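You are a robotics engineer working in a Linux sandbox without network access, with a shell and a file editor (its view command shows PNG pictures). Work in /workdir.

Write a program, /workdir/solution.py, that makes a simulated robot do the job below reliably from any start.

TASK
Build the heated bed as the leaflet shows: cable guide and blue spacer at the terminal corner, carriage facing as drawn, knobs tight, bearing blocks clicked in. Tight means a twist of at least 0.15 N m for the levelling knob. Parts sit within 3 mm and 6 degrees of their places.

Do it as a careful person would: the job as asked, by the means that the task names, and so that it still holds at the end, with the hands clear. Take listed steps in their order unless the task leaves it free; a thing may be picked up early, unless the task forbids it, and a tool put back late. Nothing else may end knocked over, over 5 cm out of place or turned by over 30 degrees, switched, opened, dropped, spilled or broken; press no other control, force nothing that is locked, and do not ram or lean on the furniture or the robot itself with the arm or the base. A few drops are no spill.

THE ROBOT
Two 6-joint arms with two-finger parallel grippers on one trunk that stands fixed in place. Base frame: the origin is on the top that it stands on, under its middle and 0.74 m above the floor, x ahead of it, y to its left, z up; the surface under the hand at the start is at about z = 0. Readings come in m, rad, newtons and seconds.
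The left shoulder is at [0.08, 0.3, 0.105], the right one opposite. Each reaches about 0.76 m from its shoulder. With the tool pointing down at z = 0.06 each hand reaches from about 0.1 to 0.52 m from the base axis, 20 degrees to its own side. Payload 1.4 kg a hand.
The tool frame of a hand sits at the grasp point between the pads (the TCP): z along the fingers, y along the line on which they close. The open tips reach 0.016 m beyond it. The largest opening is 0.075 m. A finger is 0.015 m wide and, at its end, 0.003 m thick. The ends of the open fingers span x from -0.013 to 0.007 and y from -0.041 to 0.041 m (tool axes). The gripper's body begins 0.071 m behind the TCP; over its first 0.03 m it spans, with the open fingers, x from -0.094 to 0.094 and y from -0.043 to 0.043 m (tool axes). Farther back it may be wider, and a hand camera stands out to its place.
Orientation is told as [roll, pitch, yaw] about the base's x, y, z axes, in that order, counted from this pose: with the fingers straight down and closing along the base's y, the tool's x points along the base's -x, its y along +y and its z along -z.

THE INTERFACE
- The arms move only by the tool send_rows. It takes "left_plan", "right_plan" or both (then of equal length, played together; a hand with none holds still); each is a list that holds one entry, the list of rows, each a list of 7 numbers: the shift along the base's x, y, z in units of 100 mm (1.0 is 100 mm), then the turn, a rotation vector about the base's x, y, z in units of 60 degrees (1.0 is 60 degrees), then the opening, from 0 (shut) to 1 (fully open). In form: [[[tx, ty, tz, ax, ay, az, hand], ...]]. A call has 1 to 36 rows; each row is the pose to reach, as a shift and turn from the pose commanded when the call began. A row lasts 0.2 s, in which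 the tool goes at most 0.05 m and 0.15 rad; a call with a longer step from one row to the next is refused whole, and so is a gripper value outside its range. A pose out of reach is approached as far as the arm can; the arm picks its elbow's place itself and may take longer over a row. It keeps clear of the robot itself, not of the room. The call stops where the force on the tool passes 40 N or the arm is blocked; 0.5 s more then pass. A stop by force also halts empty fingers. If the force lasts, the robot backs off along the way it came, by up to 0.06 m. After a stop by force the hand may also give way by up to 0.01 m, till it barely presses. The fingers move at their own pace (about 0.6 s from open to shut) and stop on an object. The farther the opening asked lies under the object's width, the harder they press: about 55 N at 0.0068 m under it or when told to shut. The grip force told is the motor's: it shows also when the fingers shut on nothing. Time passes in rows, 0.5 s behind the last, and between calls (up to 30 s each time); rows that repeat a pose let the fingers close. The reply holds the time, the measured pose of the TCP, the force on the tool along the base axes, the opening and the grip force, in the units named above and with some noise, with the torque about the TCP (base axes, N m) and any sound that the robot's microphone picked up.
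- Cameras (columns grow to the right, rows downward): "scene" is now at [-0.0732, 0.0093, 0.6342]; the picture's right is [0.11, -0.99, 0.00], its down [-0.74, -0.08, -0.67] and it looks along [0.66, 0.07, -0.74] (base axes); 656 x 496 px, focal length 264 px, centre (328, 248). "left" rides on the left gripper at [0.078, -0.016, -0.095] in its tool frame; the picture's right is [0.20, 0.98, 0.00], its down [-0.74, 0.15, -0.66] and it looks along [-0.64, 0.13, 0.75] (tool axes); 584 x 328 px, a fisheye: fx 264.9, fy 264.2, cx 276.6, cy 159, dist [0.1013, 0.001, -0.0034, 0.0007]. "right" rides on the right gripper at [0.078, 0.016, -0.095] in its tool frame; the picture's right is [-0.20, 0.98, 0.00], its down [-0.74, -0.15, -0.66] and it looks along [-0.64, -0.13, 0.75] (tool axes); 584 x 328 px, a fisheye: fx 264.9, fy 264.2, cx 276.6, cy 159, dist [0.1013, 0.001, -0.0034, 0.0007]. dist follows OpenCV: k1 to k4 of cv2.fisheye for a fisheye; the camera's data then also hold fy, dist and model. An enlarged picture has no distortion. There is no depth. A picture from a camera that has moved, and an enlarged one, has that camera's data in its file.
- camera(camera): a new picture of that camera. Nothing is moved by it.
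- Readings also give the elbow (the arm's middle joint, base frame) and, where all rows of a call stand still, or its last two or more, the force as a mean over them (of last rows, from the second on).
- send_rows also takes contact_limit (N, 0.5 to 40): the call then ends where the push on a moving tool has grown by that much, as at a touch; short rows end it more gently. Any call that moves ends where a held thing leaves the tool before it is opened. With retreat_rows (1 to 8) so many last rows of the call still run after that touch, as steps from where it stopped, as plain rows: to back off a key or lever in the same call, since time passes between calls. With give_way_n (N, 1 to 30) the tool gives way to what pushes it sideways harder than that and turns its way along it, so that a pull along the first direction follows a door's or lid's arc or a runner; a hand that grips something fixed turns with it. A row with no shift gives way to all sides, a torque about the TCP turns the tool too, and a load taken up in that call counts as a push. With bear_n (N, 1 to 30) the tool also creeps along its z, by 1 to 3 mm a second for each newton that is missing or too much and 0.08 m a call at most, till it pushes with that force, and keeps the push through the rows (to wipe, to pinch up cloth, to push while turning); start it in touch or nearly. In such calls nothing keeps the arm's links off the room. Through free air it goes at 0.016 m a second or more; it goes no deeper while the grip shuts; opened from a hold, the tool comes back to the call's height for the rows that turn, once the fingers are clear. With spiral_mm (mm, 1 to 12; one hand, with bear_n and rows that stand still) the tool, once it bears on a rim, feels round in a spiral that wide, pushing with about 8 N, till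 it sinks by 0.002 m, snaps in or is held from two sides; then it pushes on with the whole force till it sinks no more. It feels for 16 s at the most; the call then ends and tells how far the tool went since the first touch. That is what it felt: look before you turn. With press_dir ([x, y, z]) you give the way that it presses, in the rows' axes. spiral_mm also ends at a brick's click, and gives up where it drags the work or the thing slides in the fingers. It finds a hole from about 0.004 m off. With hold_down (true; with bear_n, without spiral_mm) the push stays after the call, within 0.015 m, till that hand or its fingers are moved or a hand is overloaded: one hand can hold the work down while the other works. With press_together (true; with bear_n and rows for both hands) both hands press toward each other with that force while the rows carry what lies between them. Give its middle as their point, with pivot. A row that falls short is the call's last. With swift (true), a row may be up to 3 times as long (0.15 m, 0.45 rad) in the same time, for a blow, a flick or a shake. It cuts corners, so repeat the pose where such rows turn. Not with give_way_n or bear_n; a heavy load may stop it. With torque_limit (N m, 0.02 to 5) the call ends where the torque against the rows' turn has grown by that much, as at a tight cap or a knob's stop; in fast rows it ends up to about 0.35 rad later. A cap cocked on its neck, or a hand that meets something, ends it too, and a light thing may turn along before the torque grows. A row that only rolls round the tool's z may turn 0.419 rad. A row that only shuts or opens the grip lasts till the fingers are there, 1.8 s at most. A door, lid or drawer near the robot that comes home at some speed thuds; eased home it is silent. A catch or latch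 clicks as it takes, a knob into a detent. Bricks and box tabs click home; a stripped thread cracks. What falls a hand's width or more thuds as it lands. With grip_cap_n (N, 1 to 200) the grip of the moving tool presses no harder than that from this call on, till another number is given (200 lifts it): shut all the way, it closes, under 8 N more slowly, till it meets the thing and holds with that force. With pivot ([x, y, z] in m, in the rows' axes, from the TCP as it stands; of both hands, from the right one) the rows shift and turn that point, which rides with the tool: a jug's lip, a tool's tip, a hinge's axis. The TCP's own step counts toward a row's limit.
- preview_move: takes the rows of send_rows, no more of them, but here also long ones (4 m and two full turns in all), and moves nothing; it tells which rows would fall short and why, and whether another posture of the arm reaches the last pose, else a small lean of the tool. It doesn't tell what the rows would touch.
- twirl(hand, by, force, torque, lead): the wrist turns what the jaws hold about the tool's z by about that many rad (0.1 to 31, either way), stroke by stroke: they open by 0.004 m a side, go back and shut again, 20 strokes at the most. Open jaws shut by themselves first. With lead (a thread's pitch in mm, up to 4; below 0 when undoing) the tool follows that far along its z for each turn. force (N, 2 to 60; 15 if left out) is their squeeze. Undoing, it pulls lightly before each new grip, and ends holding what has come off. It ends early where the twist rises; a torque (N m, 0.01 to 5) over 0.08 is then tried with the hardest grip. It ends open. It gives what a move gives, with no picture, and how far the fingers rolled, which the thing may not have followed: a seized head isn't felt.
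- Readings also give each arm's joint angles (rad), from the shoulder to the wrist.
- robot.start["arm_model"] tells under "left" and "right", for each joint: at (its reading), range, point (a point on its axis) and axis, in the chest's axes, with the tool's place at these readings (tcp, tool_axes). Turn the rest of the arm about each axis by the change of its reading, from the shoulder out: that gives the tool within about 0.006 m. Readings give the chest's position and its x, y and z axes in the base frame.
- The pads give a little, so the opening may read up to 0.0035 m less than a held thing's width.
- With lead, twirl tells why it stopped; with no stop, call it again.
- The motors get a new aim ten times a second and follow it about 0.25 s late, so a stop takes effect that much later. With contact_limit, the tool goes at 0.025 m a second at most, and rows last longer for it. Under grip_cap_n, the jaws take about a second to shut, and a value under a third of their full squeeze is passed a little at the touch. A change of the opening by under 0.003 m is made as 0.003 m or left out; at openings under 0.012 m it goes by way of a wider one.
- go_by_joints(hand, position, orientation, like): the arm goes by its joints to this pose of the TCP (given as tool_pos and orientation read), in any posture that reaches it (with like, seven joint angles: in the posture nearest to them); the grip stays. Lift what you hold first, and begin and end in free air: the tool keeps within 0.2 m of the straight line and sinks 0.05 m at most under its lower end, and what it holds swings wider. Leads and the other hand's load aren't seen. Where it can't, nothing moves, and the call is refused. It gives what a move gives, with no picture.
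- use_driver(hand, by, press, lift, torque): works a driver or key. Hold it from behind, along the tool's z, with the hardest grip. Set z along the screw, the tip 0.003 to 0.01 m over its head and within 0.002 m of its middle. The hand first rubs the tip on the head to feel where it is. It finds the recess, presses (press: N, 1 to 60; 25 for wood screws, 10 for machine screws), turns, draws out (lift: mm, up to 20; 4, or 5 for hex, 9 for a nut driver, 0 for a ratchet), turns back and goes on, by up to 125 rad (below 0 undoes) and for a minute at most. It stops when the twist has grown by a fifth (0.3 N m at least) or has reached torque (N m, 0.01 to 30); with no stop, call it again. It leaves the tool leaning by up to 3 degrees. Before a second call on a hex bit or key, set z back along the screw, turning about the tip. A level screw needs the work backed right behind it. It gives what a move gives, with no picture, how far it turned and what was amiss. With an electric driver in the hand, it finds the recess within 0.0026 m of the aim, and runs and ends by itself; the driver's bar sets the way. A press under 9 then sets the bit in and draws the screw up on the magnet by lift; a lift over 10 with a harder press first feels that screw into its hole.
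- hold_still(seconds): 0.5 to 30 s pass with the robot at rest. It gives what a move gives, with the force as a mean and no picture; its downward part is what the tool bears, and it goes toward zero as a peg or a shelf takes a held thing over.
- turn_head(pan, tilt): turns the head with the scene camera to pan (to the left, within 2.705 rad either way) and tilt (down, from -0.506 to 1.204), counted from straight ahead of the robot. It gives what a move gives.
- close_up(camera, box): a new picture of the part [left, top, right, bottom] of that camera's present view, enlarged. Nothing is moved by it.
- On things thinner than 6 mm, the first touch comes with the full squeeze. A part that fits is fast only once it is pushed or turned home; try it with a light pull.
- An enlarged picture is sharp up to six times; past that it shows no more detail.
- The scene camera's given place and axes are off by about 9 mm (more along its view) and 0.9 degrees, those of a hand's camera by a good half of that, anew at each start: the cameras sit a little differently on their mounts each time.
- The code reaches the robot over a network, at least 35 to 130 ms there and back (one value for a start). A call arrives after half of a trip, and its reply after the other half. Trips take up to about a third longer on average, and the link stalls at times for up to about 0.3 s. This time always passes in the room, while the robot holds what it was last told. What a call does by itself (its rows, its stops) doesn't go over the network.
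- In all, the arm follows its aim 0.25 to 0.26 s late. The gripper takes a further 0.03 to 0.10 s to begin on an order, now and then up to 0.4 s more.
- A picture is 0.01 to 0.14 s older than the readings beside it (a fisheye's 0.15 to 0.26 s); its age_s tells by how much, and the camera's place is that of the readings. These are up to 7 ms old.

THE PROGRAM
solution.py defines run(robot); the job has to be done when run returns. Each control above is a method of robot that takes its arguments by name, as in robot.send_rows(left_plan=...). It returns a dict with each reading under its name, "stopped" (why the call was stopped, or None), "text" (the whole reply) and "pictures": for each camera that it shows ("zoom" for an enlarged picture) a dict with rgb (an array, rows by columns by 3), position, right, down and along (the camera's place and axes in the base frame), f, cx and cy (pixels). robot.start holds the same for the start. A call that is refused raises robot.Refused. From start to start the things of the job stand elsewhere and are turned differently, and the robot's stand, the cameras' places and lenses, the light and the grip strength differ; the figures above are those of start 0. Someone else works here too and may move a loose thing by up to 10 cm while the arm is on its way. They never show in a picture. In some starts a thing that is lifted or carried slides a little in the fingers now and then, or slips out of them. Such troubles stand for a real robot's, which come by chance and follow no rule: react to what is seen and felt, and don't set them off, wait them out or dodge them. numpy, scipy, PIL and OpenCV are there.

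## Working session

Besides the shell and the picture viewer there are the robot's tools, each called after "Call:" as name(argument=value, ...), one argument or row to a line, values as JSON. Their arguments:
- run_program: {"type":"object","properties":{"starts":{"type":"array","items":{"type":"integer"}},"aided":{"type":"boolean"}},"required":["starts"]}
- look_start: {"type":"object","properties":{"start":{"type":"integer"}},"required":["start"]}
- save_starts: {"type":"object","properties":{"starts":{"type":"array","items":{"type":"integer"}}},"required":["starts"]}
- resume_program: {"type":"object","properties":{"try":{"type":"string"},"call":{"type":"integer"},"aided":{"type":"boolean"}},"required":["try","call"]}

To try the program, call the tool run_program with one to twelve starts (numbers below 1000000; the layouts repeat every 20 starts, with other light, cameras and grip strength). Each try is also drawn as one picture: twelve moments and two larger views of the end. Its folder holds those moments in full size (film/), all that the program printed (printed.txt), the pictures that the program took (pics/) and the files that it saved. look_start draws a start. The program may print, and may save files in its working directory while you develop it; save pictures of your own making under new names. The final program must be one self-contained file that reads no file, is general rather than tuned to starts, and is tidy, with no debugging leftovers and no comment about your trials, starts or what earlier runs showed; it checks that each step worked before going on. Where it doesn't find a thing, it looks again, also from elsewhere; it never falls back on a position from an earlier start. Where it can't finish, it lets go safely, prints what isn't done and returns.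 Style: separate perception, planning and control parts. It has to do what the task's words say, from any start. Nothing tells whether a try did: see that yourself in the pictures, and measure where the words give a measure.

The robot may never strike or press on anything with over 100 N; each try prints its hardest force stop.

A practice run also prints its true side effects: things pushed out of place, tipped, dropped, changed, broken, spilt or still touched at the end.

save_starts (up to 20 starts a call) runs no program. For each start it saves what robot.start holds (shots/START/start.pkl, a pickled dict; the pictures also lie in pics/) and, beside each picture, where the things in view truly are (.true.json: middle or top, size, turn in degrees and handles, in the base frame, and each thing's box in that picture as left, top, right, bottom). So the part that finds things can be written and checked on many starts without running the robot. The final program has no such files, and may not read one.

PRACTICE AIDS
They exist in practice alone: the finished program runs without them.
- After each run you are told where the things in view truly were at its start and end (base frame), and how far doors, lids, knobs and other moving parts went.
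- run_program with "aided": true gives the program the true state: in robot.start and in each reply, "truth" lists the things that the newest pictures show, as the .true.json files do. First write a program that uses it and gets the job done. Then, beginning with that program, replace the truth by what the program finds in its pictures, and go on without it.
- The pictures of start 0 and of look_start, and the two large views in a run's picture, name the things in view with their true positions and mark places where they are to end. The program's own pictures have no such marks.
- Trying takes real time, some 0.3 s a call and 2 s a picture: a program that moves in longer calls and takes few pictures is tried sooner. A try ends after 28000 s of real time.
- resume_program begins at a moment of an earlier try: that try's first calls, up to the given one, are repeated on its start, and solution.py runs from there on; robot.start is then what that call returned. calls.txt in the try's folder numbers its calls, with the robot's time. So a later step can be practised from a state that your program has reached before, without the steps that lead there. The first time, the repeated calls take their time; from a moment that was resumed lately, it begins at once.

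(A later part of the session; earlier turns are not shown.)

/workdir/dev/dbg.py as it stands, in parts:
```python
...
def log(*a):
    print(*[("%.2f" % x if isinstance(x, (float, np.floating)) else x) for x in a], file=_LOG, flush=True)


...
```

Call:
run_program(
  starts=[101,102,103,104,105,106,107,108,109,110,111,114],
  aided=true,
)

```text
start 101: the program ran to its end; ended at 100 s after 106 calls; force stops 0; side effects: none; picture: runs/040_start101/film.png
truly, at the start (base frame, m): heated bed middle [0.351, 0.042, 0.017], turned -91.0 degrees; cable guide middle [0.174, -0.06, 0.009], turned 131.0 degrees; short spacer middle [0.171, -0.299, 0.007], turned 139.0 degrees; tall spacer middle [0.239, -0.185, 0.009], turned 155.0 degrees; tall spacer middle [0.283, -0.135, 0.009], turned 61.0 degrees; tall spacer middle [0.287, -0.188, 0.009], turned -64.0 degrees; bed carriage middle [0.304, 0.348, 0.014], turned 169.0 degrees; levelling knob middle [0.341, -0.371, 0.007], turned -175.0 degrees; levelling knob middle [0.454, -0.109, 0.007], turned 75.0 degrees; levelling knob middle [0.339, -0.168, 0.007], turned 5.0 degrees; levelling knob middle [0.529, -0.302, 0.007], turned -161.0 degrees; bearing block middle [0.535, -0.092, 0.013], turned -96.0 degrees; bearing block middle [0.446, -0.276, 0.013], turned -70.0 degrees; bearing block middle [0.541, -0.213, 0.013], turned 153.0 degrees; leaflet middle [0.671, 0.056, 0.133], turned -89.0 degrees
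truly, at the end (base frame, m): heated bed middle [0.351, 0.042, 0.017], turned -91.0 degrees; cable guide middle [0.078, -0.057, 0.009], turned 86.0 degrees; short spacer middle [0.171, -0.299, 0.007], turned 139.0 degrees; tall spacer middle [0.239, -0.185, 0.009], turned 155.0 degrees; tall spacer middle [0.283, -0.135, 0.009], turned 61.0 degrees; tall spacer middle [0.287, -0.188, 0.009], turned -64.0 degrees; bed carriage middle [0.304, 0.348, 0.014], turned 169.0 degrees; levelling knob middle [0.341, -0.371, 0.007], turned -175.0 degrees; levelling knob middle [0.454, -0.109, 0.007], turned 75.0 degrees; levelling knob middle [0.339, -0.168, 0.007], turned 5.0 degrees; levelling knob middle [0.529, -0.302, 0.007], turned -161.0 degrees; bearing block middle [0.535, -0.092, 0.013], turned -96.0 degrees; bearing block middle [0.446, -0.276, 0.013], turned -70.0 degrees; bearing block middle [0.541, -0.213, 0.013], turned 153.0 degrees; filament guide middle [0.285, -0.852, 0.045], turned -90.0 degrees; spool roller middle [0.285, -0.904, 0.02], turned 0.0 degrees
trouble: the cable guide is not where it was
trouble: no hand can take a cable guide where it lies
trouble: no hand can take a cable guide where it lies
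trouble: no hand can take a cable guide where it lies
trouble: no hand can take a cable guide where it lies
trouble: no hand can take a cable guide where it lies
trouble: no hand can take a cable guide where it lies
trouble: no hand can take a cable guide where it lies
undone ['cable guide', 'blue spacer', 'orange spacer 1', 'orange spacer 2', 'orange spacer 3', 'carriage', 'knob 1', 'knob 2', 'knob 3', 'knob 4', 'bearing block 1', 'bearing block 2', 'bearing block 3']

start 102: the program crashed; ended at 19 s after 18 calls; force stops 0; side effects: none; picture: runs/040_start102/film.png
truly, at the start (base frame, m): heated bed middle [0.296, 0.192, 0.017], turned -99.0 degrees; cable guide middle [0.162, -0.014, 0.009], turned 137.0 degrees; short spacer middle [0.116, -0.11, 0.007], turned -58.0 degrees; tall spacer middle [0.205, -0.108, 0.009], turned 39.0 degrees; tall spacer middle [0.224, -0.069, 0.009], turned 105.0 degrees; tall spacer middle [0.17, -0.067, 0.009], turned 162.0 degrees; bed carriage middle [0.261, 0.529, 0.014], turned 138.0 degrees; levelling knob middle [0.296, -0.262, 0.007], turned -8.0 degrees; levelling knob middle [0.275, 0.02, 0.007], turned -179.0 degrees; levelling knob middle [0.376, -0.134, 0.007], turned -96.0 degrees; levelling knob middle [0.347, -0.072, 0.007], turned -102.0 degrees; bearing block middle [0.368, 0.01, 0.013], turned 39.0 degrees; bearing block middle [0.546, -0.092, 0.013], turned -94.0 degrees; bearing block middle [0.474, -0.121, 0.013], turned 95.0 degrees; leaflet middle [0.578, 0.179, 0.133], turned -86.0 degrees
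truly, at the end (base frame, m): heated bed middle [0.296, 0.192, 0.017], turned -99.0 degrees; cable guide middle [0.162, -0.014, 0.009], turned 137.0 degrees; short spacer middle [0.116, -0.11, 0.007], turned -58.0 degrees; tall spacer middle [0.205, -0.108, 0.009], turned 39.0 degrees; tall spacer middle [0.224, -0.069, 0.009], turned 105.0 degrees; tall spacer middle [0.17, -0.067, 0.009], turned 162.0 degrees; bed carriage middle [0.261, 0.529, 0.014], turned 138.0 degrees; levelling knob middle [0.296, -0.262, 0.007], turned -8.0 degrees; levelling knob middle [0.275, 0.02, 0.007], turned -179.0 degrees; levelling knob middle [0.376, -0.134, 0.007], turned -96.0 degrees; levelling knob middle [0.347, -0.072, 0.007], turned -102.0 degrees; bearing block middle [0.368, 0.01, 0.013], turned 39.0 degrees; bearing block middle [0.546, -0.092, 0.013], turned -94.0 degrees; bearing block middle [0.474, -0.121, 0.013], turned 95.0 degrees; filament guide middle [0.235, -0.752, 0.045], turned -90.0 degrees; leaflet middle [0.578, 0.179, 0.133], turned -86.0 degrees
Traceback (most recent call last):
  File "solution.py", line 2176, in run
    job = begin(robot)
  File "solution.py", line 2157, in begin
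    job.prepare()
    ~~~~~~~~~~~^^
  File "solution.py", line 1730, in prepare
    self.calibrate(hand)
    ~~~~~~~~~~~~~~^^^^^^
  File "solution.py", line 1708, in calibrate
    self.travel(hand, self.posture(hand, swing + aside, reach + farther, height, yaw * DEG, tilt * DEG), hold=2)
                      ~~~~~~~~~~~~^^^^^^^^^^^^^^^^^^^^^^^^^^^^^^^^^^^^^^^^^^^^^^^^^^^^^^^^^^^^^^^^^^^^^
  File "solution.py", line 1595, in posture
    joints, room = hand.arm.solve([tool_pose(hand.arm.foot + [r * np.cos(swing), r * np.sin(swing), height],
                   ~~~~~~~~~~~~~~^^^^^^^^^^^^^^^^^^^^^^^^^^^^^^^^^^^^^^^^^^^^^^^^^^^^^^^^^^^^^^^^^^^^^^^^^^^
  File "solution.py", line 953, in solve
    if abs(miss).max() < 1e-6:
       ~~~~~~~~~~~~~^^
ValueError: zero-size array to reduction operation maximum which has no identity

start 103: the program ran to its end; ended at 1096 s after 1156 calls; force stops 0; side effects: none; picture: runs/040_start103/film.png
truly, at the start (base frame, m): heated bed middle [0.28, 0.037, 0.017], turned -107.0 degrees; cable guide middle [0.238, -0.213, 0.009], turned 117.0 degrees; short spacer middle [0.243, -0.335, 0.007], turned -148.0 degrees; tall spacer middle [0.151, -0.205, 0.009], turned 132.0 degrees; tall spacer middle [0.333, -0.155, 0.009], turned -63.0 degrees; tall spacer middle [0.144, -0.162, 0.009], turned 30.0 degrees; bed carriage middle [0.267, 0.334, 0.014], turned 72.0 degrees; levelling knob middle [0.251, -0.452, 0.007], turned -79.0 degrees; levelling knob middle [0.326, -0.235, 0.007], turned 4.0 degrees; levelling knob middle [0.39, -0.24, 0.007], turned 38.0 degrees; levelling knob middle [0.312, -0.326, 0.007], turned -102.0 degrees; bearing block middle [0.462, -0.207, 0.013], turned -112.0 degrees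; bearing block middle [0.486, -0.319, 0.013], turned -14.0 degrees; bearing block middle [0.555, -0.288, 0.013], turned 76.0 degrees; leaflet middle [0.591, 0.066, 0.133], turned -89.0 degrees
truly, at the end (base frame, m): heated bed middle [0.283, 0.046, 0.017], turned -109.0 degrees; tall spacer middle [0.335, -0.063, 0.013], turned 83.0 degrees; bed carriage middle [0.284, 0.046, 0.036], turned -109.0 degrees; levelling knob middle [0.336, -0.062, 0.032], turned 34.0 degrees; levelling knob middle [0.231, 0.154, 0.032], turned 61.0 degrees; levelling knob middle [0.392, 0.098, 0.032], turned 21.0 degrees; levelling knob middle [0.175, -0.006, 0.037], turned -49.0 degrees; bearing block middle [0.318, 0.073, 0.039], turned -110.0 degrees; bearing block middle [0.273, 0.088, 0.039], turned 70.0 degrees; bearing block middle [0.272, 0.012, 0.039], turned 72.0 degrees; filament guide middle [0.235, -0.902, 0.045], turned -90.0 degrees
trouble: no hand has room to turn the knob
trouble: no hand has room to turn the knob
trouble: no hand has room to turn the knob
trouble: no hand has room to turn the knob
trouble: no hand has room to turn the knob
trouble: no hand has room to turn the knob
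trouble: no hand has room to turn the knob
trouble: no hand has room to turn the knob
undone ['knob 3 tight']

start 104: the program crashed; ended at 43 s after 36 calls; force stops 0; side effects: none; picture: runs/040_start104/film.png
truly, at the start (base frame, m): heated bed middle [0.287, -0.074, 0.017], turned 76.0 degrees; cable guide middle [0.275, -0.271, 0.009], turned -108.0 degrees; short spacer middle [0.326, -0.543, 0.007], turned 58.0 degrees; tall spacer middle [0.247, -0.385, 0.009], turned 117.0 degrees; tall spacer middle [0.344, -0.308, 0.009], turned -70.0 degrees; tall spacer middle [0.365, -0.346, 0.009], turned -19.0 degrees; bed carriage middle [0.375, 0.284, 0.014], turned 47.0 degrees; levelling knob middle [0.312, -0.431, 0.007], turned 25.0 degrees; levelling knob middle [0.462, -0.251, 0.007], turned -115.0 degrees; levelling knob middle [0.427, -0.322, 0.007], turned 115.0 degrees; bearing block middle [0.475, -0.166, 0.013], turned 54.0 degrees; bearing block middle [0.537, -0.237, 0.013], turned -77.0 degrees; bearing block middle [0.494, -0.346, 0.013], turned -99.0 degrees; leaflet middle [0.654, 0.013, 0.133], turned -86.0 degrees
truly, at the end (base frame, m): heated bed middle [0.287, -0.074, 0.017], turned 76.0 degrees; cable guide middle [0.275, -0.271, 0.009], turned -108.0 degrees; short spacer middle [0.326, -0.543, 0.007], turned 58.0 degrees; tall spacer middle [0.247, -0.385, 0.009], turned 117.0 degrees; tall spacer middle [0.344, -0.308, 0.009], turned -70.0 degrees; tall spacer middle [0.365, -0.346, 0.009], turned -19.0 degrees; bed carriage middle [0.375, 0.284, 0.014], turned 47.0 degrees; levelling knob middle [0.312, -0.431, 0.007], turned 25.0 degrees; levelling knob middle [0.462, -0.251, 0.007], turned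 -115.0 degrees; levelling knob middle [0.427, -0.322, 0.007], turned 115.0 degrees; levelling knob middle [0.56, -0.434, 0.007], turned 80.0 degrees; bearing block middle [0.475, -0.166, 0.013], turned 54.0 degrees; bearing block middle [0.494, -0.346, 0.013], turned -99.0 degrees; leaflet middle [0.654, 0.013, 0.133], turned -86.0 degrees
Traceback (most recent call last):
  File "solution.py", line 2176, in run
    job = begin(robot)
  File "solution.py", line 2157, in begin
    job.prepare()
    ~~~~~~~~~~~^^
  File "solution.py", line 1730, in prepare
    self.calibrate(hand)
    ~~~~~~~~~~~~~~^^^^^^
  File "solution.py", line 1708, in calibrate
    self.travel(hand, self.posture(hand, swing + aside, reach + farther, height, yaw * DEG, tilt * DEG), hold=2)
                      ~~~~~~~~~~~~^^^^^^^^^^^^^^^^^^^^^^^^^^^^^^^^^^^^^^^^^^^^^^^^^^^^^^^^^^^^^^^^^^^^^
  File "solution.py", line 1595, in posture
    joints, room = hand.arm.solve([tool_pose(hand.arm.foot + [r * np.cos(swing), r * np.sin(swing), height],
                   ~~~~~~~~~~~~~~^^^^^^^^^^^^^^^^^^^^^^^^^^^^^^^^^^^^^^^^^^^^^^^^^^^^^^^^^^^^^^^^^^^^^^^^^^^
  File "solution.py", line 953, in solve
    if abs(miss).max() < 1e-6:
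       ~~~~~~~~~~~~~^^
ValueError: zero-size array to reduction operation maximum which has no identity

start 105: the program crashed; ended at 19 s after 18 calls; force stops 0; side effects: none; picture: runs/040_start105/film.png
truly, at the start (base frame, m): heated bed middle [0.315, 0.146, 0.017], turned -17.0 degrees; cable guide middle [0.24, -0.089, 0.009], turned -10.0 degrees; short spacer middle [0.17, -0.185, 0.007], turned -30.0 degrees; tall spacer middle [0.224, -0.017, 0.009], turned -47.0 degrees; tall spacer middle [0.353, -0.018, 0.009], turned 55.0 degrees; tall spacer middle [0.335, -0.12, 0.009], turned 3.0 degrees; bed carriage middle [0.227, 0.484, 0.014], turned -99.0 degrees; levelling knob middle [0.366, -0.255, 0.007], turned 138.0 degrees; levelling knob middle [0.45, -0.056, 0.007], turned 132.0 degrees; levelling knob middle [0.418, -0.125, 0.007], turned -91.0 degrees; levelling knob middle [0.297, -0.178, 0.007], turned -117.0 degrees; bearing block middle [0.537, -0.07, 0.013], turned 84.0 degrees; bearing block middle [0.529, -0.188, 0.013], turned -159.0 degrees; bearing block middle [0.512, -0.135, 0.013], turned 137.0 degrees; leaflet middle [0.63, 0.197, 0.133], turned -81.0 degrees
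truly, at the end (base frame, m): heated bed middle [0.315, 0.146, 0.017], turned -17.0 degrees; cable guide middle [0.24, -0.089, 0.009], turned -10.0 degrees; short spacer middle [0.17, -0.185, 0.007], turned -30.0 degrees; tall spacer middle [0.224, -0.017, 0.009], turned -47.0 degrees; tall spacer middle [0.353, -0.018, 0.009], turned 55.0 degrees; tall spacer middle [0.335, -0.12, 0.009], turned 3.0 degrees; bed carriage middle [0.227, 0.484, 0.014], turned -99.0 degrees; levelling knob middle [0.366, -0.255, 0.007], turned 138.0 degrees; levelling knob middle [0.45, -0.056, 0.007], turned 132.0 degrees; levelling knob middle [0.418, -0.125, 0.007], turned -91.0 degrees; levelling knob middle [0.297, -0.178, 0.007], turned -117.0 degrees; bearing block middle [0.537, -0.07, 0.013], turned 84.0 degrees; bearing block middle [0.529, -0.188, 0.013], turned -159.0 degrees; bearing block middle [0.512, -0.135, 0.013], turned 137.0 degrees; filament guide middle [0.285, -0.752, 0.045], turned -90.0 degrees; leaflet middle [0.63, 0.197, 0.133], turned -81.0 degrees
Traceback (most recent call last):
  File "solution.py", line 2176, in run
    job = begin(robot)
  File "solution.py", line 2157, in begin
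    job.prepare()
    ~~~~~~~~~~~^^
  File "solution.py", line 1730, in prepare
    self.calibrate(hand)
    ~~~~~~~~~~~~~~^^^^^^
  File "solution.py", line 1708, in calibrate
    self.travel(hand, self.posture(hand, swing + aside, reach + farther, height, yaw * DEG, tilt * DEG), hold=2)
                      ~~~~~~~~~~~~^^^^^^^^^^^^^^^^^^^^^^^^^^^^^^^^^^^^^^^^^^^^^^^^^^^^^^^^^^^^^^^^^^^^^
  File "solution.py", line 1595, in posture
    joints, room = hand.arm.solve([tool_pose(hand.arm.foot + [r * np.cos(swing), r * np.sin(swing), height],
                   ~~~~~~~~~~~~~~^^^^^^^^^^^^^^^^^^^^^^^^^^^^^^^^^^^^^^^^^^^^^^^^^^^^^^^^^^^^^^^^^^^^^^^^^^^
  File "solution.py", line 953, in solve
    if abs(miss).max() < 1e-6:
       ~~~~~~~~~~~~~^^
ValueError: zero-size array to reduction operation maximum which has no identity

start 106: the program ran to its end; ended at 1195 s after 1124 calls; force stops 0; side effects: none; picture: runs/040_start106/film.png
truly, at the start (base frame, m): heated bed middle [0.351, 0.022, 0.017], turned -6.0 degrees; cable guide middle [0.263, -0.214, 0.009], turned -114.0 degrees; short spacer middle [0.34, -0.367, 0.007], turned -54.0 degrees; tall spacer middle [0.053, -0.157, 0.009], turned -105.0 degrees; tall spacer middle [0.184, -0.093, 0.009], turned -92.0 degrees; tall spacer middle [0.345, -0.21, 0.009], turned -91.0 degrees; bed carriage middle [0.242, 0.346, 0.014], turned -98.0 degrees; levelling knob middle [0.386, -0.43, 0.007], turned -94.0 degrees; levelling knob middle [0.38, -0.146, 0.007], turned -79.0 degrees; levelling knob middle [0.271, -0.141, 0.007], turned -76.0 degrees; levelling knob middle [0.474, -0.3, 0.007], turned -66.0 degrees; bearing block middle [0.441, -0.165, 0.013], turned -110.0 degrees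; bearing block middle [0.445, -0.217, 0.013], turned -22.0 degrees; bearing block middle [0.479, -0.367, 0.013], turned -74.0 degrees; leaflet middle [0.603, -0.003, 0.133], turned -92.0 degrees
truly, at the end (base frame, m): heated bed middle [0.349, 0.02, 0.017], turned -6.0 degrees; cable guide middle [0.274, 0.122, 0.012], turned -6.0 degrees; short spacer middle [0.274, 0.113, 0.015], turned 48.0 degrees; bed carriage middle [0.35, 0.019, 0.036], turned -6.0 degrees; levelling knob middle [0.424, -0.074, 0.032], turned -131.0 degrees; levelling knob middle [0.443, 0.095, 0.032], turned -92.0 degrees; levelling knob middle [0.274, 0.113, 0.032], turned -128.0 degrees; levelling knob middle [0.255, -0.056, 0.032], turned -71.0 degrees; bearing block middle [0.316, 0.047, 0.039], turned -6.0 degrees; bearing block middle [0.385, 0.015, 0.039], turned -6.0 degrees; bearing block middle [0.311, -0.001, 0.039], turned -7.0 degrees; filament guide middle [0.235, -0.902, 0.045], turned -90.0 degrees
trouble: no clear way for the hand
undone []

start 107: the program ran to its end; ended at 306 s after 237 calls; force stops 0; side effects: none; picture: runs/040_start107/film.png
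truly, at the start (base frame, m): heated bed middle [0.296, 0.052, 0.017], turned -88.0 degrees; cable guide middle [0.276, -0.111, 0.009], turned 55.0 degrees; tall spacer middle [0.247, -0.196, 0.009], turned -38.0 degrees; tall spacer middle [0.29, -0.176, 0.009], turned -109.0 degrees; tall spacer middle [0.166, -0.202, 0.009], turned -53.0 degrees; bed carriage middle [0.416, 0.381, 0.014], turned 128.0 degrees; levelling knob middle [0.235, -0.402, 0.007], turned 72.0 degrees; levelling knob middle [0.472, -0.077, 0.007], turned 36.0 degrees; levelling knob middle [0.45, -0.235, 0.007], turned 43.0 degrees; levelling knob middle [0.364, -0.279, 0.007], turned -25.0 degrees; bearing block middle [0.473, -0.158, 0.013], turned -30.0 degrees; bearing block middle [0.456, -0.301, 0.013], turned 76.0 degrees; bearing block middle [0.608, -0.283, 0.013], turned -4.0 degrees; leaflet middle [0.628, 0.014, 0.133], turned -88.0 degrees
truly, at the end (base frame, m): heated bed middle [0.296, 0.052, 0.017], turned -88.0 degrees; cable guide middle [0.276, -0.111, 0.009], turned 55.0 degrees; short spacer middle [0.14, -0.347, 0.007], turned -154.0 degrees; tall spacer middle [0.247, -0.196, 0.009], turned -38.0 degrees; tall spacer middle [0.29, -0.176, 0.009], turned -109.0 degrees; tall spacer middle [0.166, -0.202, 0.009], turned -53.0 degrees; bed carriage middle [0.416, 0.381, 0.014], turned 128.0 degrees; levelling knob middle [0.235, -0.402, 0.007], turned 72.0 degrees; levelling knob middle [0.472, -0.077, 0.007], turned 36.0 degrees; levelling knob middle [0.45, -0.235, 0.007], turned 43.0 degrees; levelling knob middle [0.364, -0.279, 0.007], turned -25.0 degrees; bearing block middle [0.473, -0.158, 0.013], turned -30.0 degrees; bearing block middle [0.456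, -0.301, 0.013], turned 76.0 degrees; bearing block middle [0.608, -0.283, 0.013], turned -4.0 degrees; filament guide middle [0.285, -0.852, 0.045], turned -90.0 degrees; spool roller middle [0.285, -0.904, 0.02], turned 0.0 degrees
trouble: no settled way to take the cable guide
trouble: no settled way to take the cable guide
trouble: no settled way to take the cable guide
trouble: no settled way to take the cable guide
trouble: no settled way to take the cable guide
trouble: no settled way to take the cable guide
trouble: no settled way to take the cable guide
trouble: no settled way to take the cable guide
undone ['cable guide', 'blue spacer', 'orange spacer 1', 'orange spacer 2', 'orange spacer 3', 'carriage', 'knob 1', 'knob 2', 'knob 3', 'knob 4', 'bearing block 1', 'bearing block 2', 'bearing block 3']

start 108: the program ran to its end; ended at 305 s after 354 calls; force stops 0; side effects: none; picture: runs/040_start108/film.png
truly, at the start (base frame, m): heated bed middle [0.301, 0.032, 0.017], turned -101.0 degrees; cable guide middle [0.054, -0.106, 0.009], turned 101.0 degrees; short spacer middle [0.074, -0.433, 0.007], turned -4.0 degrees; tall spacer middle [0.138, -0.188, 0.009], turned -53.0 degrees; tall spacer middle [0.295, -0.125, 0.009], turned -28.0 degrees; tall spacer middle [0.283, -0.199, 0.009], turned -19.0 degrees; bed carriage middle [0.247, 0.317, 0.014], turned 25.0 degrees; levelling knob middle [0.329, -0.463, 0.007], turned 11.0 degrees; levelling knob middle [0.402, -0.177, 0.007], turned -22.0 degrees; levelling knob middle [0.214, -0.161, 0.007], turned 108.0 degrees; levelling knob middle [0.451, -0.344, 0.007], turned -72.0 degrees; bearing block middle [0.524, -0.184, 0.013], turned 41.0 degrees; bearing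 block middle [0.516, -0.291, 0.013], turned 172.0 degrees; bearing block middle [0.288, -0.323, 0.013], turned -67.0 degrees; leaflet middle [0.59, 0.094, 0.133], turned -80.0 degrees
truly, at the end (base frame, m): heated bed middle [0.301, 0.032, 0.017], turned -101.0 degrees; cable guide middle [0.054, -0.106, 0.009], turned 101.0 degrees; short spacer middle [0.074, -0.433, 0.007], turned -4.0 degrees; tall spacer middle [0.138, -0.188, 0.009], turned -53.0 degrees; tall spacer middle [0.295, -0.125, 0.009], turned -28.0 degrees; tall spacer middle [0.283, -0.199, 0.009], turned -19.0 degrees; bed carriage middle [0.247, 0.317, 0.014], turned 25.0 degrees; levelling knob middle [0.329, -0.463, 0.007], turned 11.0 degrees; levelling knob middle [0.402, -0.177, 0.007], turned -22.0 degrees; levelling knob middle [0.214, -0.161, 0.007], turned 108.0 degrees; levelling knob middle [0.451, -0.344, 0.007], turned -72.0 degrees; bearing block middle [0.524, -0.184, 0.013], turned 41.0 degrees; bearing block middle [0.516, -0.291, 0.013], turned 172.0 degrees; bearing block middle [0.288, -0.323, 0.013], turned -67.0 degrees; filament guide middle [0.235, -0.902, 0.045], turned -90.0 degrees
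trouble: the cable guide is not where it was
trouble: the cable guide is not where it was
trouble: no settled way to take the cable guide
trouble: no settled way to take the cable guide
trouble: no settled way to take the cable guide
trouble: no settled way to take the cable guide
trouble: no settled way to take the cable guide
trouble: no settled way to take the cable guide
undone ['cable guide', 'blue spacer', 'orange spacer 1', 'orange spacer 2', 'orange spacer 3', 'carriage', 'knob 1', 'knob 2', 'knob 3', 'knob 4', 'bearing block 1', 'bearing block 2', 'bearing block 3']

start 109: the program ran to its end; ended at 386 s after 324 calls; force stops 0; side effects: none; picture: runs/040_start109/film.png
truly, at the start (base frame, m): heated bed middle [0.386, 0.05, 0.017], turned -80.0 degrees; cable guide middle [0.354, -0.176, 0.009], turned -21.0 degrees; short spacer middle [0.254, -0.258, 0.007], turned -115.0 degrees; tall spacer middle [0.184, -0.229, 0.009], turned -9.0 degrees; tall spacer middle [0.441, -0.118, 0.009], turned 100.0 degrees; tall spacer middle [0.329, -0.284, 0.009], turned 69.0 degrees; bed carriage middle [0.333, 0.353, 0.014], turned -91.0 degrees; levelling knob middle [0.318, -0.39, 0.007], turned -171.0 degrees; levelling knob middle [0.425, -0.171, 0.007], turned -34.0 degrees; levelling knob middle [0.404, -0.263, 0.007], turned 50.0 degrees; levelling knob middle [0.42, -0.334, 0.007], turned -173.0 degrees; bearing block middle [0.621, -0.143, 0.013], turned -174.0 degrees; bearing block middle [0.507, -0.236, 0.013], turned 171.0 degrees; bearing block middle [0.475, -0.409, 0.013], turned -65.0 degrees; leaflet middle [0.644, 0.11, 0.133], turned -95.0 degrees
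truly, at the end (base frame, m): heated bed middle [0.386, 0.05, 0.017], turned -80.0 degrees; cable guide middle [0.463, 0.149, 0.013], turned -80.0 degrees; short spacer middle [0.254, -0.258, 0.007], turned -115.0 degrees; tall spacer middle [0.184, -0.229, 0.009], turned -9.0 degrees; tall spacer middle [0.441, -0.118, 0.009], turned 100.0 degrees; tall spacer middle [0.329, -0.284, 0.009], turned 69.0 degrees; bed carriage middle [0.333, 0.353, 0.014], turned -91.0 degrees; levelling knob middle [0.318, -0.39, 0.007], turned -171.0 degrees; levelling knob middle [0.425, -0.171, 0.007], turned -34.0 degrees; levelling knob middle [0.404, -0.263, 0.007], turned 50.0 degrees; levelling knob middle [0.42, -0.334, 0.007], turned -173.0 degrees; bearing block middle [0.621, -0.143, 0.013], turned -174.0 degrees; bearing block middle [0.507, -0.236, 0.013], turned 171.0 degrees; bearing block middle [0.475, -0.409, 0.013], turned -65.0 degrees; spool roller middle [0.285, -0.904, 0.02], turned 0.0 degrees; roller rest middle [0.285, -0.91, 0.011], turned -90.0 degrees
trouble: no settled way to take the blue spacer
trouble: no settled way to take the blue spacer
trouble: no settled way to take the blue spacer
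trouble: no settled way to take the blue spacer
trouble: no settled way to take the blue spacer
trouble: no settled way to take the blue spacer
trouble: no settled way to take the blue spacer
trouble: no settled way to take the blue spacer
undone ['blue spacer', 'orange spacer 1', 'orange spacer 2', 'orange spacer 3', 'carriage', 'knob 1', 'knob 2', 'knob 3', 'knob 4', 'bearing block 1', 'bearing block 2', 'bearing block 3']

start 110: the program ran to its end; ended at 1327 s after 1161 calls; force stops 0; side effects: none; picture: runs/040_start110/film.png
truly, at the start (base frame, m): heated bed middle [0.385, 0.072, 0.017], turned -80.0 degrees; cable guide middle [0.259, -0.091, 0.009], turned -74.0 degrees; short spacer middle [0.237, -0.237, 0.007], turned 178.0 degrees; tall spacer middle [0.277, -0.246, 0.009], turned -99.0 degrees; tall spacer middle [0.402, -0.087, 0.009], turned 15.0 degrees; tall spacer middle [0.349, -0.104, 0.009], turned -140.0 degrees; bed carriage middle [0.331, 0.381, 0.014], turned -64.0 degrees; levelling knob middle [0.216, -0.306, 0.007], turned -40.0 degrees; levelling knob middle [0.394, -0.168, 0.007], turned -8.0 degrees; levelling knob middle [0.465, -0.196, 0.007], turned 25.0 degrees; levelling knob middle [0.36, -0.312, 0.007], turned -48.0 degrees; bearing block middle [0.471, -0.117, 0.013], turned 93.0 degrees; bearing block middle [0.638, -0.231, 0.013], turned 103.0 degrees; bearing block middle [0.507, -0.289, 0.013], turned 175.0 degrees; leaflet middle [0.669, 0.04, 0.133], turned -90.0 degrees
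truly, at the end (base frame, m): heated bed middle [0.377, 0.085, 0.017], turned -86.0 degrees; tall spacer middle [0.469, 0.006, 0.013], turned 21.0 degrees; bed carriage middle [0.378, 0.085, 0.036], turned -86.0 degrees; levelling knob middle [0.299, -0.007, 0.032], turned -126.0 degrees; levelling knob middle [0.456, 0.176, 0.032], turned 40.0 degrees; levelling knob middle [0.286, 0.163, 0.032], turned 116.0 degrees; levelling knob middle [0.539, -0.016, 0.007], turned -120.0 degrees; bearing block middle [0.399, 0.123, 0.039], turned 95.0 degrees; bearing block middle [0.38, 0.049, 0.039], turned 95.0 degrees; bearing block middle [0.351, 0.119, 0.039], turned -87.0 degrees; spool roller middle [0.285, -0.904, 0.02], turned 0.0 degrees; roller rest middle [0.285, -0.91, 0.011], turned -90.0 degrees
trouble: no settled way to take the knob
trouble: no settled way to take the knob
trouble: no settled way to take the knob
trouble: no settled way to take the knob
trouble: a pose is out of the arm's reach
trouble: a pose is out of the arm's reach
trouble: the knob is not seen on its stud
trouble: the knob is not seen on its stud
trouble: the knob is not seen on its stud
trouble: the knob is not seen on its stud
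trouble: the knob is not seen on its stud
trouble: the knob is not seen on its stud
undone ['knob 2 tight']

start 111: the program ran to its end; ended at 1516 s after 1650 calls; force stops 0; side effects: none; picture: runs/040_start111/film.png
truly, at the start (base frame, m): heated bed middle [0.325, -0.08, 0.017], turned -89.0 degrees; cable guide middle [0.179, -0.198, 0.009], turned -160.0 degrees; short spacer middle [0.209, -0.418, 0.007], turned 0.0 degrees; tall spacer middle [0.33, -0.355, 0.009], turned -164.0 degrees; tall spacer middle [0.244, -0.233, 0.009], turned -164.0 degrees; tall spacer middle [0.181, -0.289, 0.009], turned 20.0 degrees; bed carriage middle [0.31, 0.223, 0.014], turned 30.0 degrees; levelling knob middle [0.479, -0.215, 0.007], turned -96.0 degrees; levelling knob middle [0.42, -0.253, 0.007], turned -93.0 degrees; levelling knob middle [0.345, -0.412, 0.007], turned -25.0 degrees; bearing block middle [0.451, -0.312, 0.013], turned -160.0 degrees; bearing block middle [0.457, -0.395, 0.013], turned -96.0 degrees; bearing block middle [0.634, -0.323, 0.013], turned 151.0 degrees; leaflet middle [0.619, -0.06, 0.133], turned -90.0 degrees
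truly, at the end (base frame, m): heated bed middle [0.311, -0.08, 0.017], turned -92.0 degrees; cable guide middle [0.408, 0.0, 0.012], turned -93.0 degrees; short spacer middle [0.4, 0.001, 0.015], turned 73.0 degrees; tall spacer middle [0.23, 0.008, 0.013], turned -122.0 degrees; tall spacer middle [0.223, -0.161, 0.013], turned 146.0 degrees; bed carriage middle [0.312, -0.08, 0.036], turned -92.0 degrees; levelling knob middle [0.223, -0.162, 0.032], turned 82.0 degrees; levelling knob middle [0.4, 0.001, 0.032], turned -110.0 degrees; levelling knob middle [0.23, 0.008, 0.032], turned -12.0 degrees; levelling knob middle [0.393, -0.169, 0.034], turned 84.0 degrees; bearing block middle [0.29, -0.043, 0.039], turned -92.0 degrees; bearing block middle [0.338, -0.045, 0.039], turned -93.0 degrees; bearing block middle [0.634, -0.323, 0.013], turned 151.0 degrees
trouble: the knob is not seen on its stud
trouble: the knob is not seen on its stud
trouble: the knob is not seen on its stud
trouble: the knob is not seen on its stud
trouble: the knob is not seen on its stud
trouble: the knob is not seen on its stud
trouble: the knob is not seen on its stud
trouble: the knob is not seen on its stud
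trouble: no bearing block is to be seen
trouble: no bearing block is to be seen
trouble: no bearing block is to be seen
trouble: no bearing block is to be seen
trouble: no bearing block is to be seen
trouble: no bearing block is to be seen
trouble: no bearing block is to be seen
trouble: no bearing block is to be seen
undone ['bearing block 3']

start 114: the program ran to its end; ended at 335 s after 250 calls; force stops 0; side effects: none; picture: runs/040_start114/film.png
truly, at the start (base frame, m): heated bed middle [0.333, 0.039, 0.017], turned -16.0 degrees; cable guide middle [0.312, -0.164, 0.009], turned 113.0 degrees; short spacer middle [0.131, -0.265, 0.007], turned -172.0 degrees; tall spacer middle [0.113, -0.088, 0.009], turned -93.0 degrees; tall spacer middle [0.415, -0.15, 0.009], turned -59.0 degrees; tall spacer middle [0.219, -0.284, 0.009], turned 22.0 degrees; bed carriage middle [0.269, 0.34, 0.014], turned 23.0 degrees; levelling knob middle [0.31, -0.349, 0.007], turned -16.0 degrees; levelling knob middle [0.513, -0.049, 0.007], turned -3.0 degrees; levelling knob middle [0.375, -0.262, 0.007], turned -95.0 degrees; levelling knob middle [0.462, -0.422, 0.007], turned 98.0 degrees; bearing block middle [0.617, -0.171, 0.013], turned -42.0 degrees; bearing block middle [0.574, -0.275, 0.013], turned 155.0 degrees; bearing block middle [0.525, -0.352, 0.013], turned -30.0 degrees; leaflet middle [0.648, 0.094, 0.133], turned -90.0 degrees
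truly, at the end (base frame, m): heated bed middle [0.333, 0.039, 0.017], turned -16.0 degrees; cable guide middle [0.312, -0.164, 0.009], turned 113.0 degrees; short spacer middle [0.131, -0.265, 0.007], turned -172.0 degrees; tall spacer middle [0.113, -0.088, 0.009], turned -93.0 degrees; tall spacer middle [0.415, -0.15, 0.009], turned -59.0 degrees; tall spacer middle [0.219, -0.284, 0.009], turned 22.0 degrees; bed carriage middle [0.269, 0.34, 0.014], turned 23.0 degrees; levelling knob middle [0.31, -0.349, 0.007], turned -16.0 degrees; levelling knob middle [0.513, -0.049, 0.007], turned -3.0 degrees; levelling knob middle [0.375, -0.262, 0.007], turned -95.0 degrees; levelling knob middle [0.462, -0.422, 0.007], turned 98.0 degrees; bearing block middle [0.617, -0.171, 0.013], turned -42.0 degrees; bearing block middle [0.574, -0.275, 0.013], turned 155.0 degrees; bearing block middle [0.525, -0.352, 0.013], turned -30.0 degrees; filament guide middle [0.285, -0.852, 0.045], turned -90.0 degrees; spool roller middle [0.285, -0.904, 0.02], turned 0.0 degrees
trouble: no settled way to take the cable guide
trouble: no settled way to take the cable guide
trouble: no settled way to take the cable guide
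trouble: no settled way to take the cable guide
trouble: no settled way to take the cable guide
trouble: no settled way to take the cable guide
trouble: no settled way to take the cable guide
trouble: no settled way to take the cable guide
undone ['cable guide', 'blue spacer', 'orange spacer 1', 'orange spacer 2', 'orange spacer 3', 'carriage', 'knob 1', 'knob 2', 'knob 3', 'knob 4', 'bearing block 1', 'bearing block 2', 'bearing block 3']
```

```bash
cd /workdir; cat > dev/sum.sh <<'E'
#!/bin/bash
# sum.sh run : short summary of each try
for d in runs/$1*; do echo "$d: $(grep -c STALL $d/log.txt) stalls; $(grep -c relay $d/log.txt) relaylegs; $(grep CHECKPOINT $d/log.txt | tail -1)"; grep "TROUBLE" $d/log.txt | uniq -c | cut -c1-150; done
E
chmod +x dev/sum.sh; for s in 107 109 114; do grep "^leg" runs/040_start$s/log.txt | tail -4 | cut -c1-150; done; grep -A12 "^leg" runs/040_start107/log.txt | head -16 | cut -c1-180; du -sh runs/040_start106; df -h /workdir | tail -1
```

```text
leg cable guide right -90 8.00 [281.5 -111.2 0.0 | 55.0 0.0] relay [135.0 -16.5 0.0 | 180.0 0.0] 1.68 0.89
leg cable guide right -90 8.00 [281.4 -111.4 0.0 | 55.2 0.0] relay [135.0 -16.5 0.0 | 180.0 0.0] 0.68 0.89
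leg cable guide right -90 8.00 [281.3 -111.5 0.0 | 55.2 0.0] relay [135.0 -16.5 0.0 | 180.0 0.0] 1.68 0.89
leg cable guide right -90 8.00 [281.3 -111.6 0.0 | 55.2 0.0] relay [135.0 -16.5 0.0 | 180.0 0.0] 1.68 0.89
leg blue spacer right 0 8.00 [253.4 -244.0 0.0 | -0.0 0.0] relay [285.0 -125.0 0.0 | 30.0 0.0] 1.93 0.94
leg blue spacer right 0 8.00 [253.3 -244.2 0.0 | -0.0 0.0] relay [285.0 -125.0 0.0 | 30.0 0.0] 0.93 0.94
leg blue spacer right 0 8.00 [253.4 -243.6 0.0 | -0.0 0.0] relay [285.0 -125.0 0.0 | 30.0 0.0] 1.93 0.94
leg blue spacer right 0 8.00 [253.4 -244.2 0.0 | -0.0 0.0] relay [285.0 -125.0 0.0 | 30.0 0.0] 1.93 0.94
leg cable guide right -90 8.00 [317.8 -166.6 0.0 | 113.1 0.0] relay [235.0 -91.5 0.0 | 180.0 0.0] 1.93 0.81
leg cable guide right -90 8.00 [318.3 -166.3 0.0 | 113.0 0.0] relay [235.0 -91.5 0.0 | 180.0 0.0] 0.93 0.81
leg cable guide right -90 8.00 [318.6 -166.4 0.0 | 113.2 0.0] relay [235.0 -91.5 0.0 | 180.0 0.0] 1.93 0.81
leg cable guide right -90 8.00 [318.1 -166.3 0.0 | 113.0 0.0] relay [235.0 -91.5 0.0 | 180.0 0.0] 1.93 0.81
leg cable guide right -90 8.00 [281.7 -110.2 -0.0 | 60.0 0.0] relay [135.0 -16.5 0.0 | 180.0 0.0] 0.70 0.89
   .49 t61.3 r n13 lag[-0.1  0.5 -0.1 -0.2  0.6  0.4] at[262.6 -98.3  74.5] y-29.7 F[-2.2 -1.4  0.6] w32.2/0 Tz0.07   
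   .50 t62.3 r n2 lag[-0.4  0.6  0.2 -0.2  0.5  0.2] at[263.7 -98.7  61.5] y-30.0 F[-0.1  1.1  0.9] w32.2/0 Tz0.05   
  parts d018 [('kn', '[470.0 -72.4 0.0 | 15.0 0.0]'), ('kn', '[233.7 -401.6 0.0 | 0.0 0.0]'), ('ca', '[283.1 -110.8 0.0 | 60.0 0.0]'), ('or', '[164.1 -198.2 0.0 | 0.0 0.0]'), ('or'
  fit cable guide ['d019'] [283.1 -110.8 0.0 | 60.0 0.0] -> [281.1 -111.2 0.3 | 55.2 0.2] 1.00 158 [0.01 0.08 0.1 ]
  fit cable guide ['d020'] [281.2 -113.1 0.0 | 40.0 0.0] -> [281.1 -111.2 0.3 | 55.2 0.2] 1.00 158 [0.01 0.08 0.1 ]
  fit cable guide ['d021'] [284.1 -108.1 0.0 | 80.0 0.0] -> [281.1 -111.2 0.2 | 55.2 0.2] 1.00 158 [0.01 0.08 0.1 ]
  fit cable guide ['d022'] [268.4 -102.3 0.0 | -120.0 0.0] -> [260.6 -96.8 12.9 | -119.5 0.1] 0.24 56 [0.03 0.14 0.24]
      preview [131.1 -36.7 13.7 | -90.0 172.0] every row is in reach
   .54 t67.9 r n13 lag[ 0.1 -0.6 -0.6  0.4 -0.5 -0.1] at[ 132.7 -506.3  150.1] y-70.3 F[ 1.5  0.4 -2.5] w32.2/0 Tz-0.09   
      preview [131.1 -33.3 13.7 | 90.0 172.0] every row is in reach
leg cable guide right -90 8.00 [281.1 -111.2 0.0 | 55.2 0.0] relay [135.0 -16.5 0.0 | 180.0 0.0] 1.68 0.89
   .56 t71.2 r n13 lag[ 0.4  0.7  0.2 -0.4  0.7  0.5] at[263.6 -98.8  77.3] y-34.8 F[-0.2 -2.5  0.9] w32.2/0 Tz0.08   
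   .57 t72.2 r n2 lag[ 0.2  0.8  0.3 -0.6  0.6  0.4] at[263.1 -98.9  62.3] y-34.8 F[0.6 0.  0.8] w32.2/0 Tz0.05   
  parts d023 [('kn', '[471.5 -72.9 0.0 | 15.0 0.0]'), ('kn', '[233.5 -401.9 0.0 | 15.0 0.0]'), ('ca', '[282.8 -110.8 0.0 | 60.0 0.0]'), ('or', '[164.3 -198.1 0.0 | 0.0 0.0]'), ('or
  fit cable guide ['d024'] [282.8 -110.8 0.0 | 60.0 0.0] -> [281.4 -111.3 0.0 | 55.2 0.1] 0.99 158 [0.02 0.09 0.11]
164M	runs/040_start106
/dev/vda        252G  3.5G   78G   5% /
```

```bash
cd /workdir && sq(){ sed -e 's/  */ /g' | cut -c1-${1:-200}; }; grep -B12 -m1 "TROUBLE" runs/040_start103/log.txt | sq 220; echo; grep -B14 -m1 "TROUBLE tighten" runs/040_start110/log.txt | sq; grep -A22 -m1 "TROUBLE tighten" runs/040_start110/log.txt | sq
```

```text
 preview [171.2 -7.7 48.8 | 45.0 165.0] left hand would fall short: row 8 (row 8: joint 6 at its end (1 is at the shoulder); short by 0.001 m and 3.368 rad; another posture of the arm reache
 preview [167.3 -13.7 48.8 | -112.5 165.0] right hand would fall short: row 3, 4, 5, 6, 7 (row 3: joint 6 at its end (1 is at the shoulder); short by 0.124 m and 2.391 rad; another posture of t
 preview [165.3 -14.7 48.8 | -127.5 158.0] right hand would fall short: row 3, 4, 5, 6, 7 (row 3: joint 6 at its end (1 is at the shoulder); short by 0.119 m and 2.339 rad; another posture of t
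 preview [173.4 -7.5 48.8 | 30.0 158.0] left hand would fall short: row 8 (row 8: joint 6 at its end (1 is at the shoulder); short by 0.0 m and 3.386 rad; another posture of the arm reaches 
 preview [175.2 -7.6 48.7 | 22.5 152.0] left hand would fall short: row 9 (row 9: joint 6 at its end (1 is at the shoulder); short by 0.0 m and 3.543 rad; another posture of the arm reaches 
 preview [163.0 -14.6 48.7 | -142.5 152.0] right hand would fall short: row 3, 4, 5, 6, 7, 8 (row 3: joint 6 at its end (1 is at the shoulder); short by 0.109 m and 2.042 rad; another posture o
 preview [173.7 -5.3 48.7 | 45.0 152.0] left hand would fall short: row 8 (row 8: joint 6 at its end (1 is at the shoulder); short by 0.001 m and 3.386 rad; another posture of the arm reache
 preview [165.1 -16.4 48.7 | -120.0 152.0] right hand would fall short: row 3, 4, 5, 6 (row 3: joint 6 at its end (1 is at the shoulder); short by 0.119 m and 2.426 rad; another posture of the 
 preview [176.8 -7.0 48.3 | 22.5 145.0] left hand would fall short: row 9 (row 9: joint 6 at its end (1 is at the shoulder); short by 0.001 m and 3.543 rad; another posture of the arm reache
 preview [174.9 -4.1 48.3 | 45.0 145.0] left hand would fall short: row 8 (row 8: joint 6 at its end (1 is at the shoulder); short by 0.001 m and 3.403 rad; another posture of the arm reache
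 preview [161.7 -15.6 48.3 | -142.5 145.0] right hand would fall short: row 3, 4, 5, 6, 7, 8 (row 3: joint 6 at its end (1 is at the shoulder); short by 0.104 m and 1.955 rad; another posture o
 preview [164.3 -17.9 48.3 | -120.0 145.0] right hand would fall short: row 3, 4, 5, 6 (row 3: joint 6 at its end (1 is at the shoulder); short by 0.114 m and 2.374 rad; another posture of the 
TROUBLE tighten no hand has room to turn the knob

 fit knob ['d314'] [490.1 38.9 27.3 | 0.0 0.0] -> [489.9 38.0 33.0 | 11.6 0.6] 0.88 197 [0.04 0.08 0.05]
 fit knob ['d315'] [490.1 38.9 27.3 | 10.0 0.0] -> [489.9 37.9 33.1 | 11.6 0.6] 0.88 197 [0.04 0.08 0.05]
 fit knob ['d316'] [490.1 38.9 27.3 | 20.0 0.0] -> [490.2 40.1 31.7 | 40.9 0.5] 0.65 136 [0.12 0.1 0.1 ]
 .721 t889.4 r n1 lag[ 0.2 -0.2 -2.2 0.7 -0.7 0.9] at[486.1 29. 27. ] y82.4 F[11.5 7.5 1.8] w53.8/0 Tz0.02 
 .722 t890.2 r n1 lag[ 0.4 -0.4 -1. -1. -0.7 0.9] at[486.3 29.2 26.3] y82.5 F[10.8 6.3 3.4] w53.8/1 Tz-0.01 
 .723 t891.0 r n1 lag[ 0.3 -0. -1.9 -1.3 -1. 0.9] at[485.5 29.2 25.4] y82.5 F[-9.5 -7.2 -3.6] w53.8/0 Tz0.08 
 .724 t892.0 r n2 lag[ 0.2 3.2 -6. 3.5 -0.7 0.8] at[492.2 34.5 48.2] y82.5 F[-9.4 -7.2 -3.2] w53.8/0 Tz0.00 
 .725 t892.8 r n1 lag[ 0.2 3.6 -6.9 4.1 -0.6 0.8] at[491.1 33.8 51. ] y82.5 F[-5.5 -3.7 -1.8] w53.8/0 Tz0.02 
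 .726 t893.5 r n1 lag[ 0.2 2.4 -4.6 3. -0.7 0.8] at[492. 34.6 56.7] y82.5 F[-8.7 -6.1 -3.3] w53.8/0 Tz-0.01 
 .727 t894.3 r n1 lag[ 0.2 0.8 -4.4 1.7 -0.7 0.8] at[488.6 32.5 51.5] y82.5 F[10.1 7.8 0.4] w53.8/0 Tz0.02 
 .728 t895.1 r n1 lag[ 0.2 0.8 -3.6 1.5 -0.8 0.9] at[492.4 35.9 60.4] y82.6 F[6.9 4.8 1.9] w53.8/0 Tz0.02 
 .729 t896.0 r n1 lag[ 0.2 1.1 -4.6 2.1 -0.6 1.1] at[489.3 34.3 54.1] y82.6 F[10.7 7.2 1.6] w53.8/0 Tz0.04 
stroke 0 [489.93 37.98 33.03] [ 0.16 0.07 0.41 -0.05 -0.03 -0.11] [('hea', [0.383, 0.084, 0.017], -83.0, 0), ('lev', [0.458, 0.178, 0.032], 42.0, 0), ('lev', [0.289, 0.159, 0.032], 118.0, 0), ('lev', 
 .730 t897.5 r n1 lag[ 0.3 1.5 -4.6 2. -0.9 0.9] at[489.5 34.5 58.3] y82.5 F[-3.5 -2.8 -0.3] w37.4/58 Tz0.00 {'grip_cap_n': 200} 
TROUBLE tighten a pose is out of the arm's reach
TROUBLE tighten a pose is out of the arm's reach
CHECKPOINT trouble 730 calls 730 time 897.50 real 917
 .731 t898.2 r n1 lag[ 0.1 2.2 -4.9 2.6 -0.1 0.5] at[489.4 33.9 61.1] y82.5 F[-6.5 -4.8 -2.6] w37.4/58 Tz0.00 
 .732 t899.2 r n1 lag[ 0.1 1.9 -5.9 3. -0.2 0.4] at[488.1 32.7 53.5] y82.5 F[6.5 5. 0.7] w43.4/0 Tz-0.01 
 .733 t900.2 r n2 lag[ 0.1 -0.2 -2. 0.4 -0.2 0.5] at[486.2 31.4 103.6] y82.3 F[10.2 6.2 4.2] w43.4/0 Tz0.00 
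 parts d317 [('kn', '[478.5 38.7 4.0 | 15.0 0.0]')]
sweep right 12 165.00 1.16
 .737 t902.0 r n2 lag[ 0.3 2.2 -4.4 3.2 -0.6 0.7] at[492.7 35.7 48. ] y82.4 F[-0.9 -0.3 -0.3] w54.5/0 Tz0.01 
 .738 t903.2 r n2 lag[ 0.2 0.2 -2.2 0.8 -0.7 0.7] at[490.6 34.1 44.3] y82.4 F[-0.5 -0.4 -0.7] w54.5/0 Tz-0.01 
 fit knob ['d318'] [490.1 38.9 27.3 | 0.0 0.0] -> [488.7 37.5 34.4 | 9.3 0.4] 0.95 206 [0.04 0.08 0.06]
 fit knob ['d319'] [490.1 38.9 27.3 | 10.0 0.0] -> [488.7 37.5 34.4 | 9.2 0.4] 0.95 206 [0.04 0.08 0.06]
 fit knob ['d320'] [490.1 38.9 27.3 | 20.0 0.0] -> [488.7 37.5 34.4 | 39.2 0.3] 0.94 203 [0.08 0.06 0.06]
 .741 t904.6 r n1 lag[ 0.3 0.2 -2.7 1. -0.7 0.8] at[488.6 32.8 43.6] y82.4 F[6.7 5. 1.2] w54.5/0 Tz0.04 
 .742 t905.4 r n1 lag[ 0.2 3.3 -4.7 3.3 -0.5 0.7] at[490.1 34.1 61.4] y82.4 F[-9.5 -7.5 -3.1] w54.5/0 Tz-0.03 
 .743 t906.1 r n1 lag[ 0.3 2.2 -4.2 2.3 -0.6 0.7] at[486.5 31.3 50.4] y82.4 F[-8.7 -7. -2.4] w54.5/0 Tz0.03 
 .744 t907.0 r n1 lag[ 0.3 0.8 -4.2 2.3 -0.8 0.7] at[489. 33.3 56.5] y82.4 F[-3.2 -3.2 -1.5] w54.5/0 Tz0.01 
stroke 0 [488.66 37.46 34.41] [-0.83 0.57 -0.54 -0.04 0.29 0.1 ] [('hea', [0.382, 0.084, 0.017], -84.0, 0), ('lev', [0.457, 0.178, 0.032], 42.0, 0), ('lev', [0.288, 0.159, 0.032], 118.0, 0), ('lev', [
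 .745 t908.5 r n1 lag[ 0.3 1.7 -2.7 1.8 -0.7 0.8] at[492. 35.8 70.7] y82.4 F[-5.6 -4. -2.5] w37.3/58 Tz0.01 {'grip_cap_n': 200} 
TROUBLE tighten a pose is out of the arm's reach
CHECKPOINT trouble 745 calls 745 time 908.50 real 929
 .746 t909.3 r n1 lag[ 0.1 1.4 -5.5 2.4 -0.1 0.4] at[488. 32.6 63.7] y82.4 F[7.2 6.3 3. ] w37.3/58 Tz0.01 
 .747 t910.3 r n1 lag[ 0.1 1.2 -5.3 2.2 -0. 0.4] at[488.3 32.8 63.4] y82.4 F[5.1 3.7 0.5] w43.3/0 Tz-0.02 
 .748 t911.2 r n2 lag[ 0.1 1.1 -3.2 1. -0.1 0.4] at[484.5 30.3 118.9] y82.2 F[8.3 6.8 5.1] w43.3/0 Tz-0.03 
```

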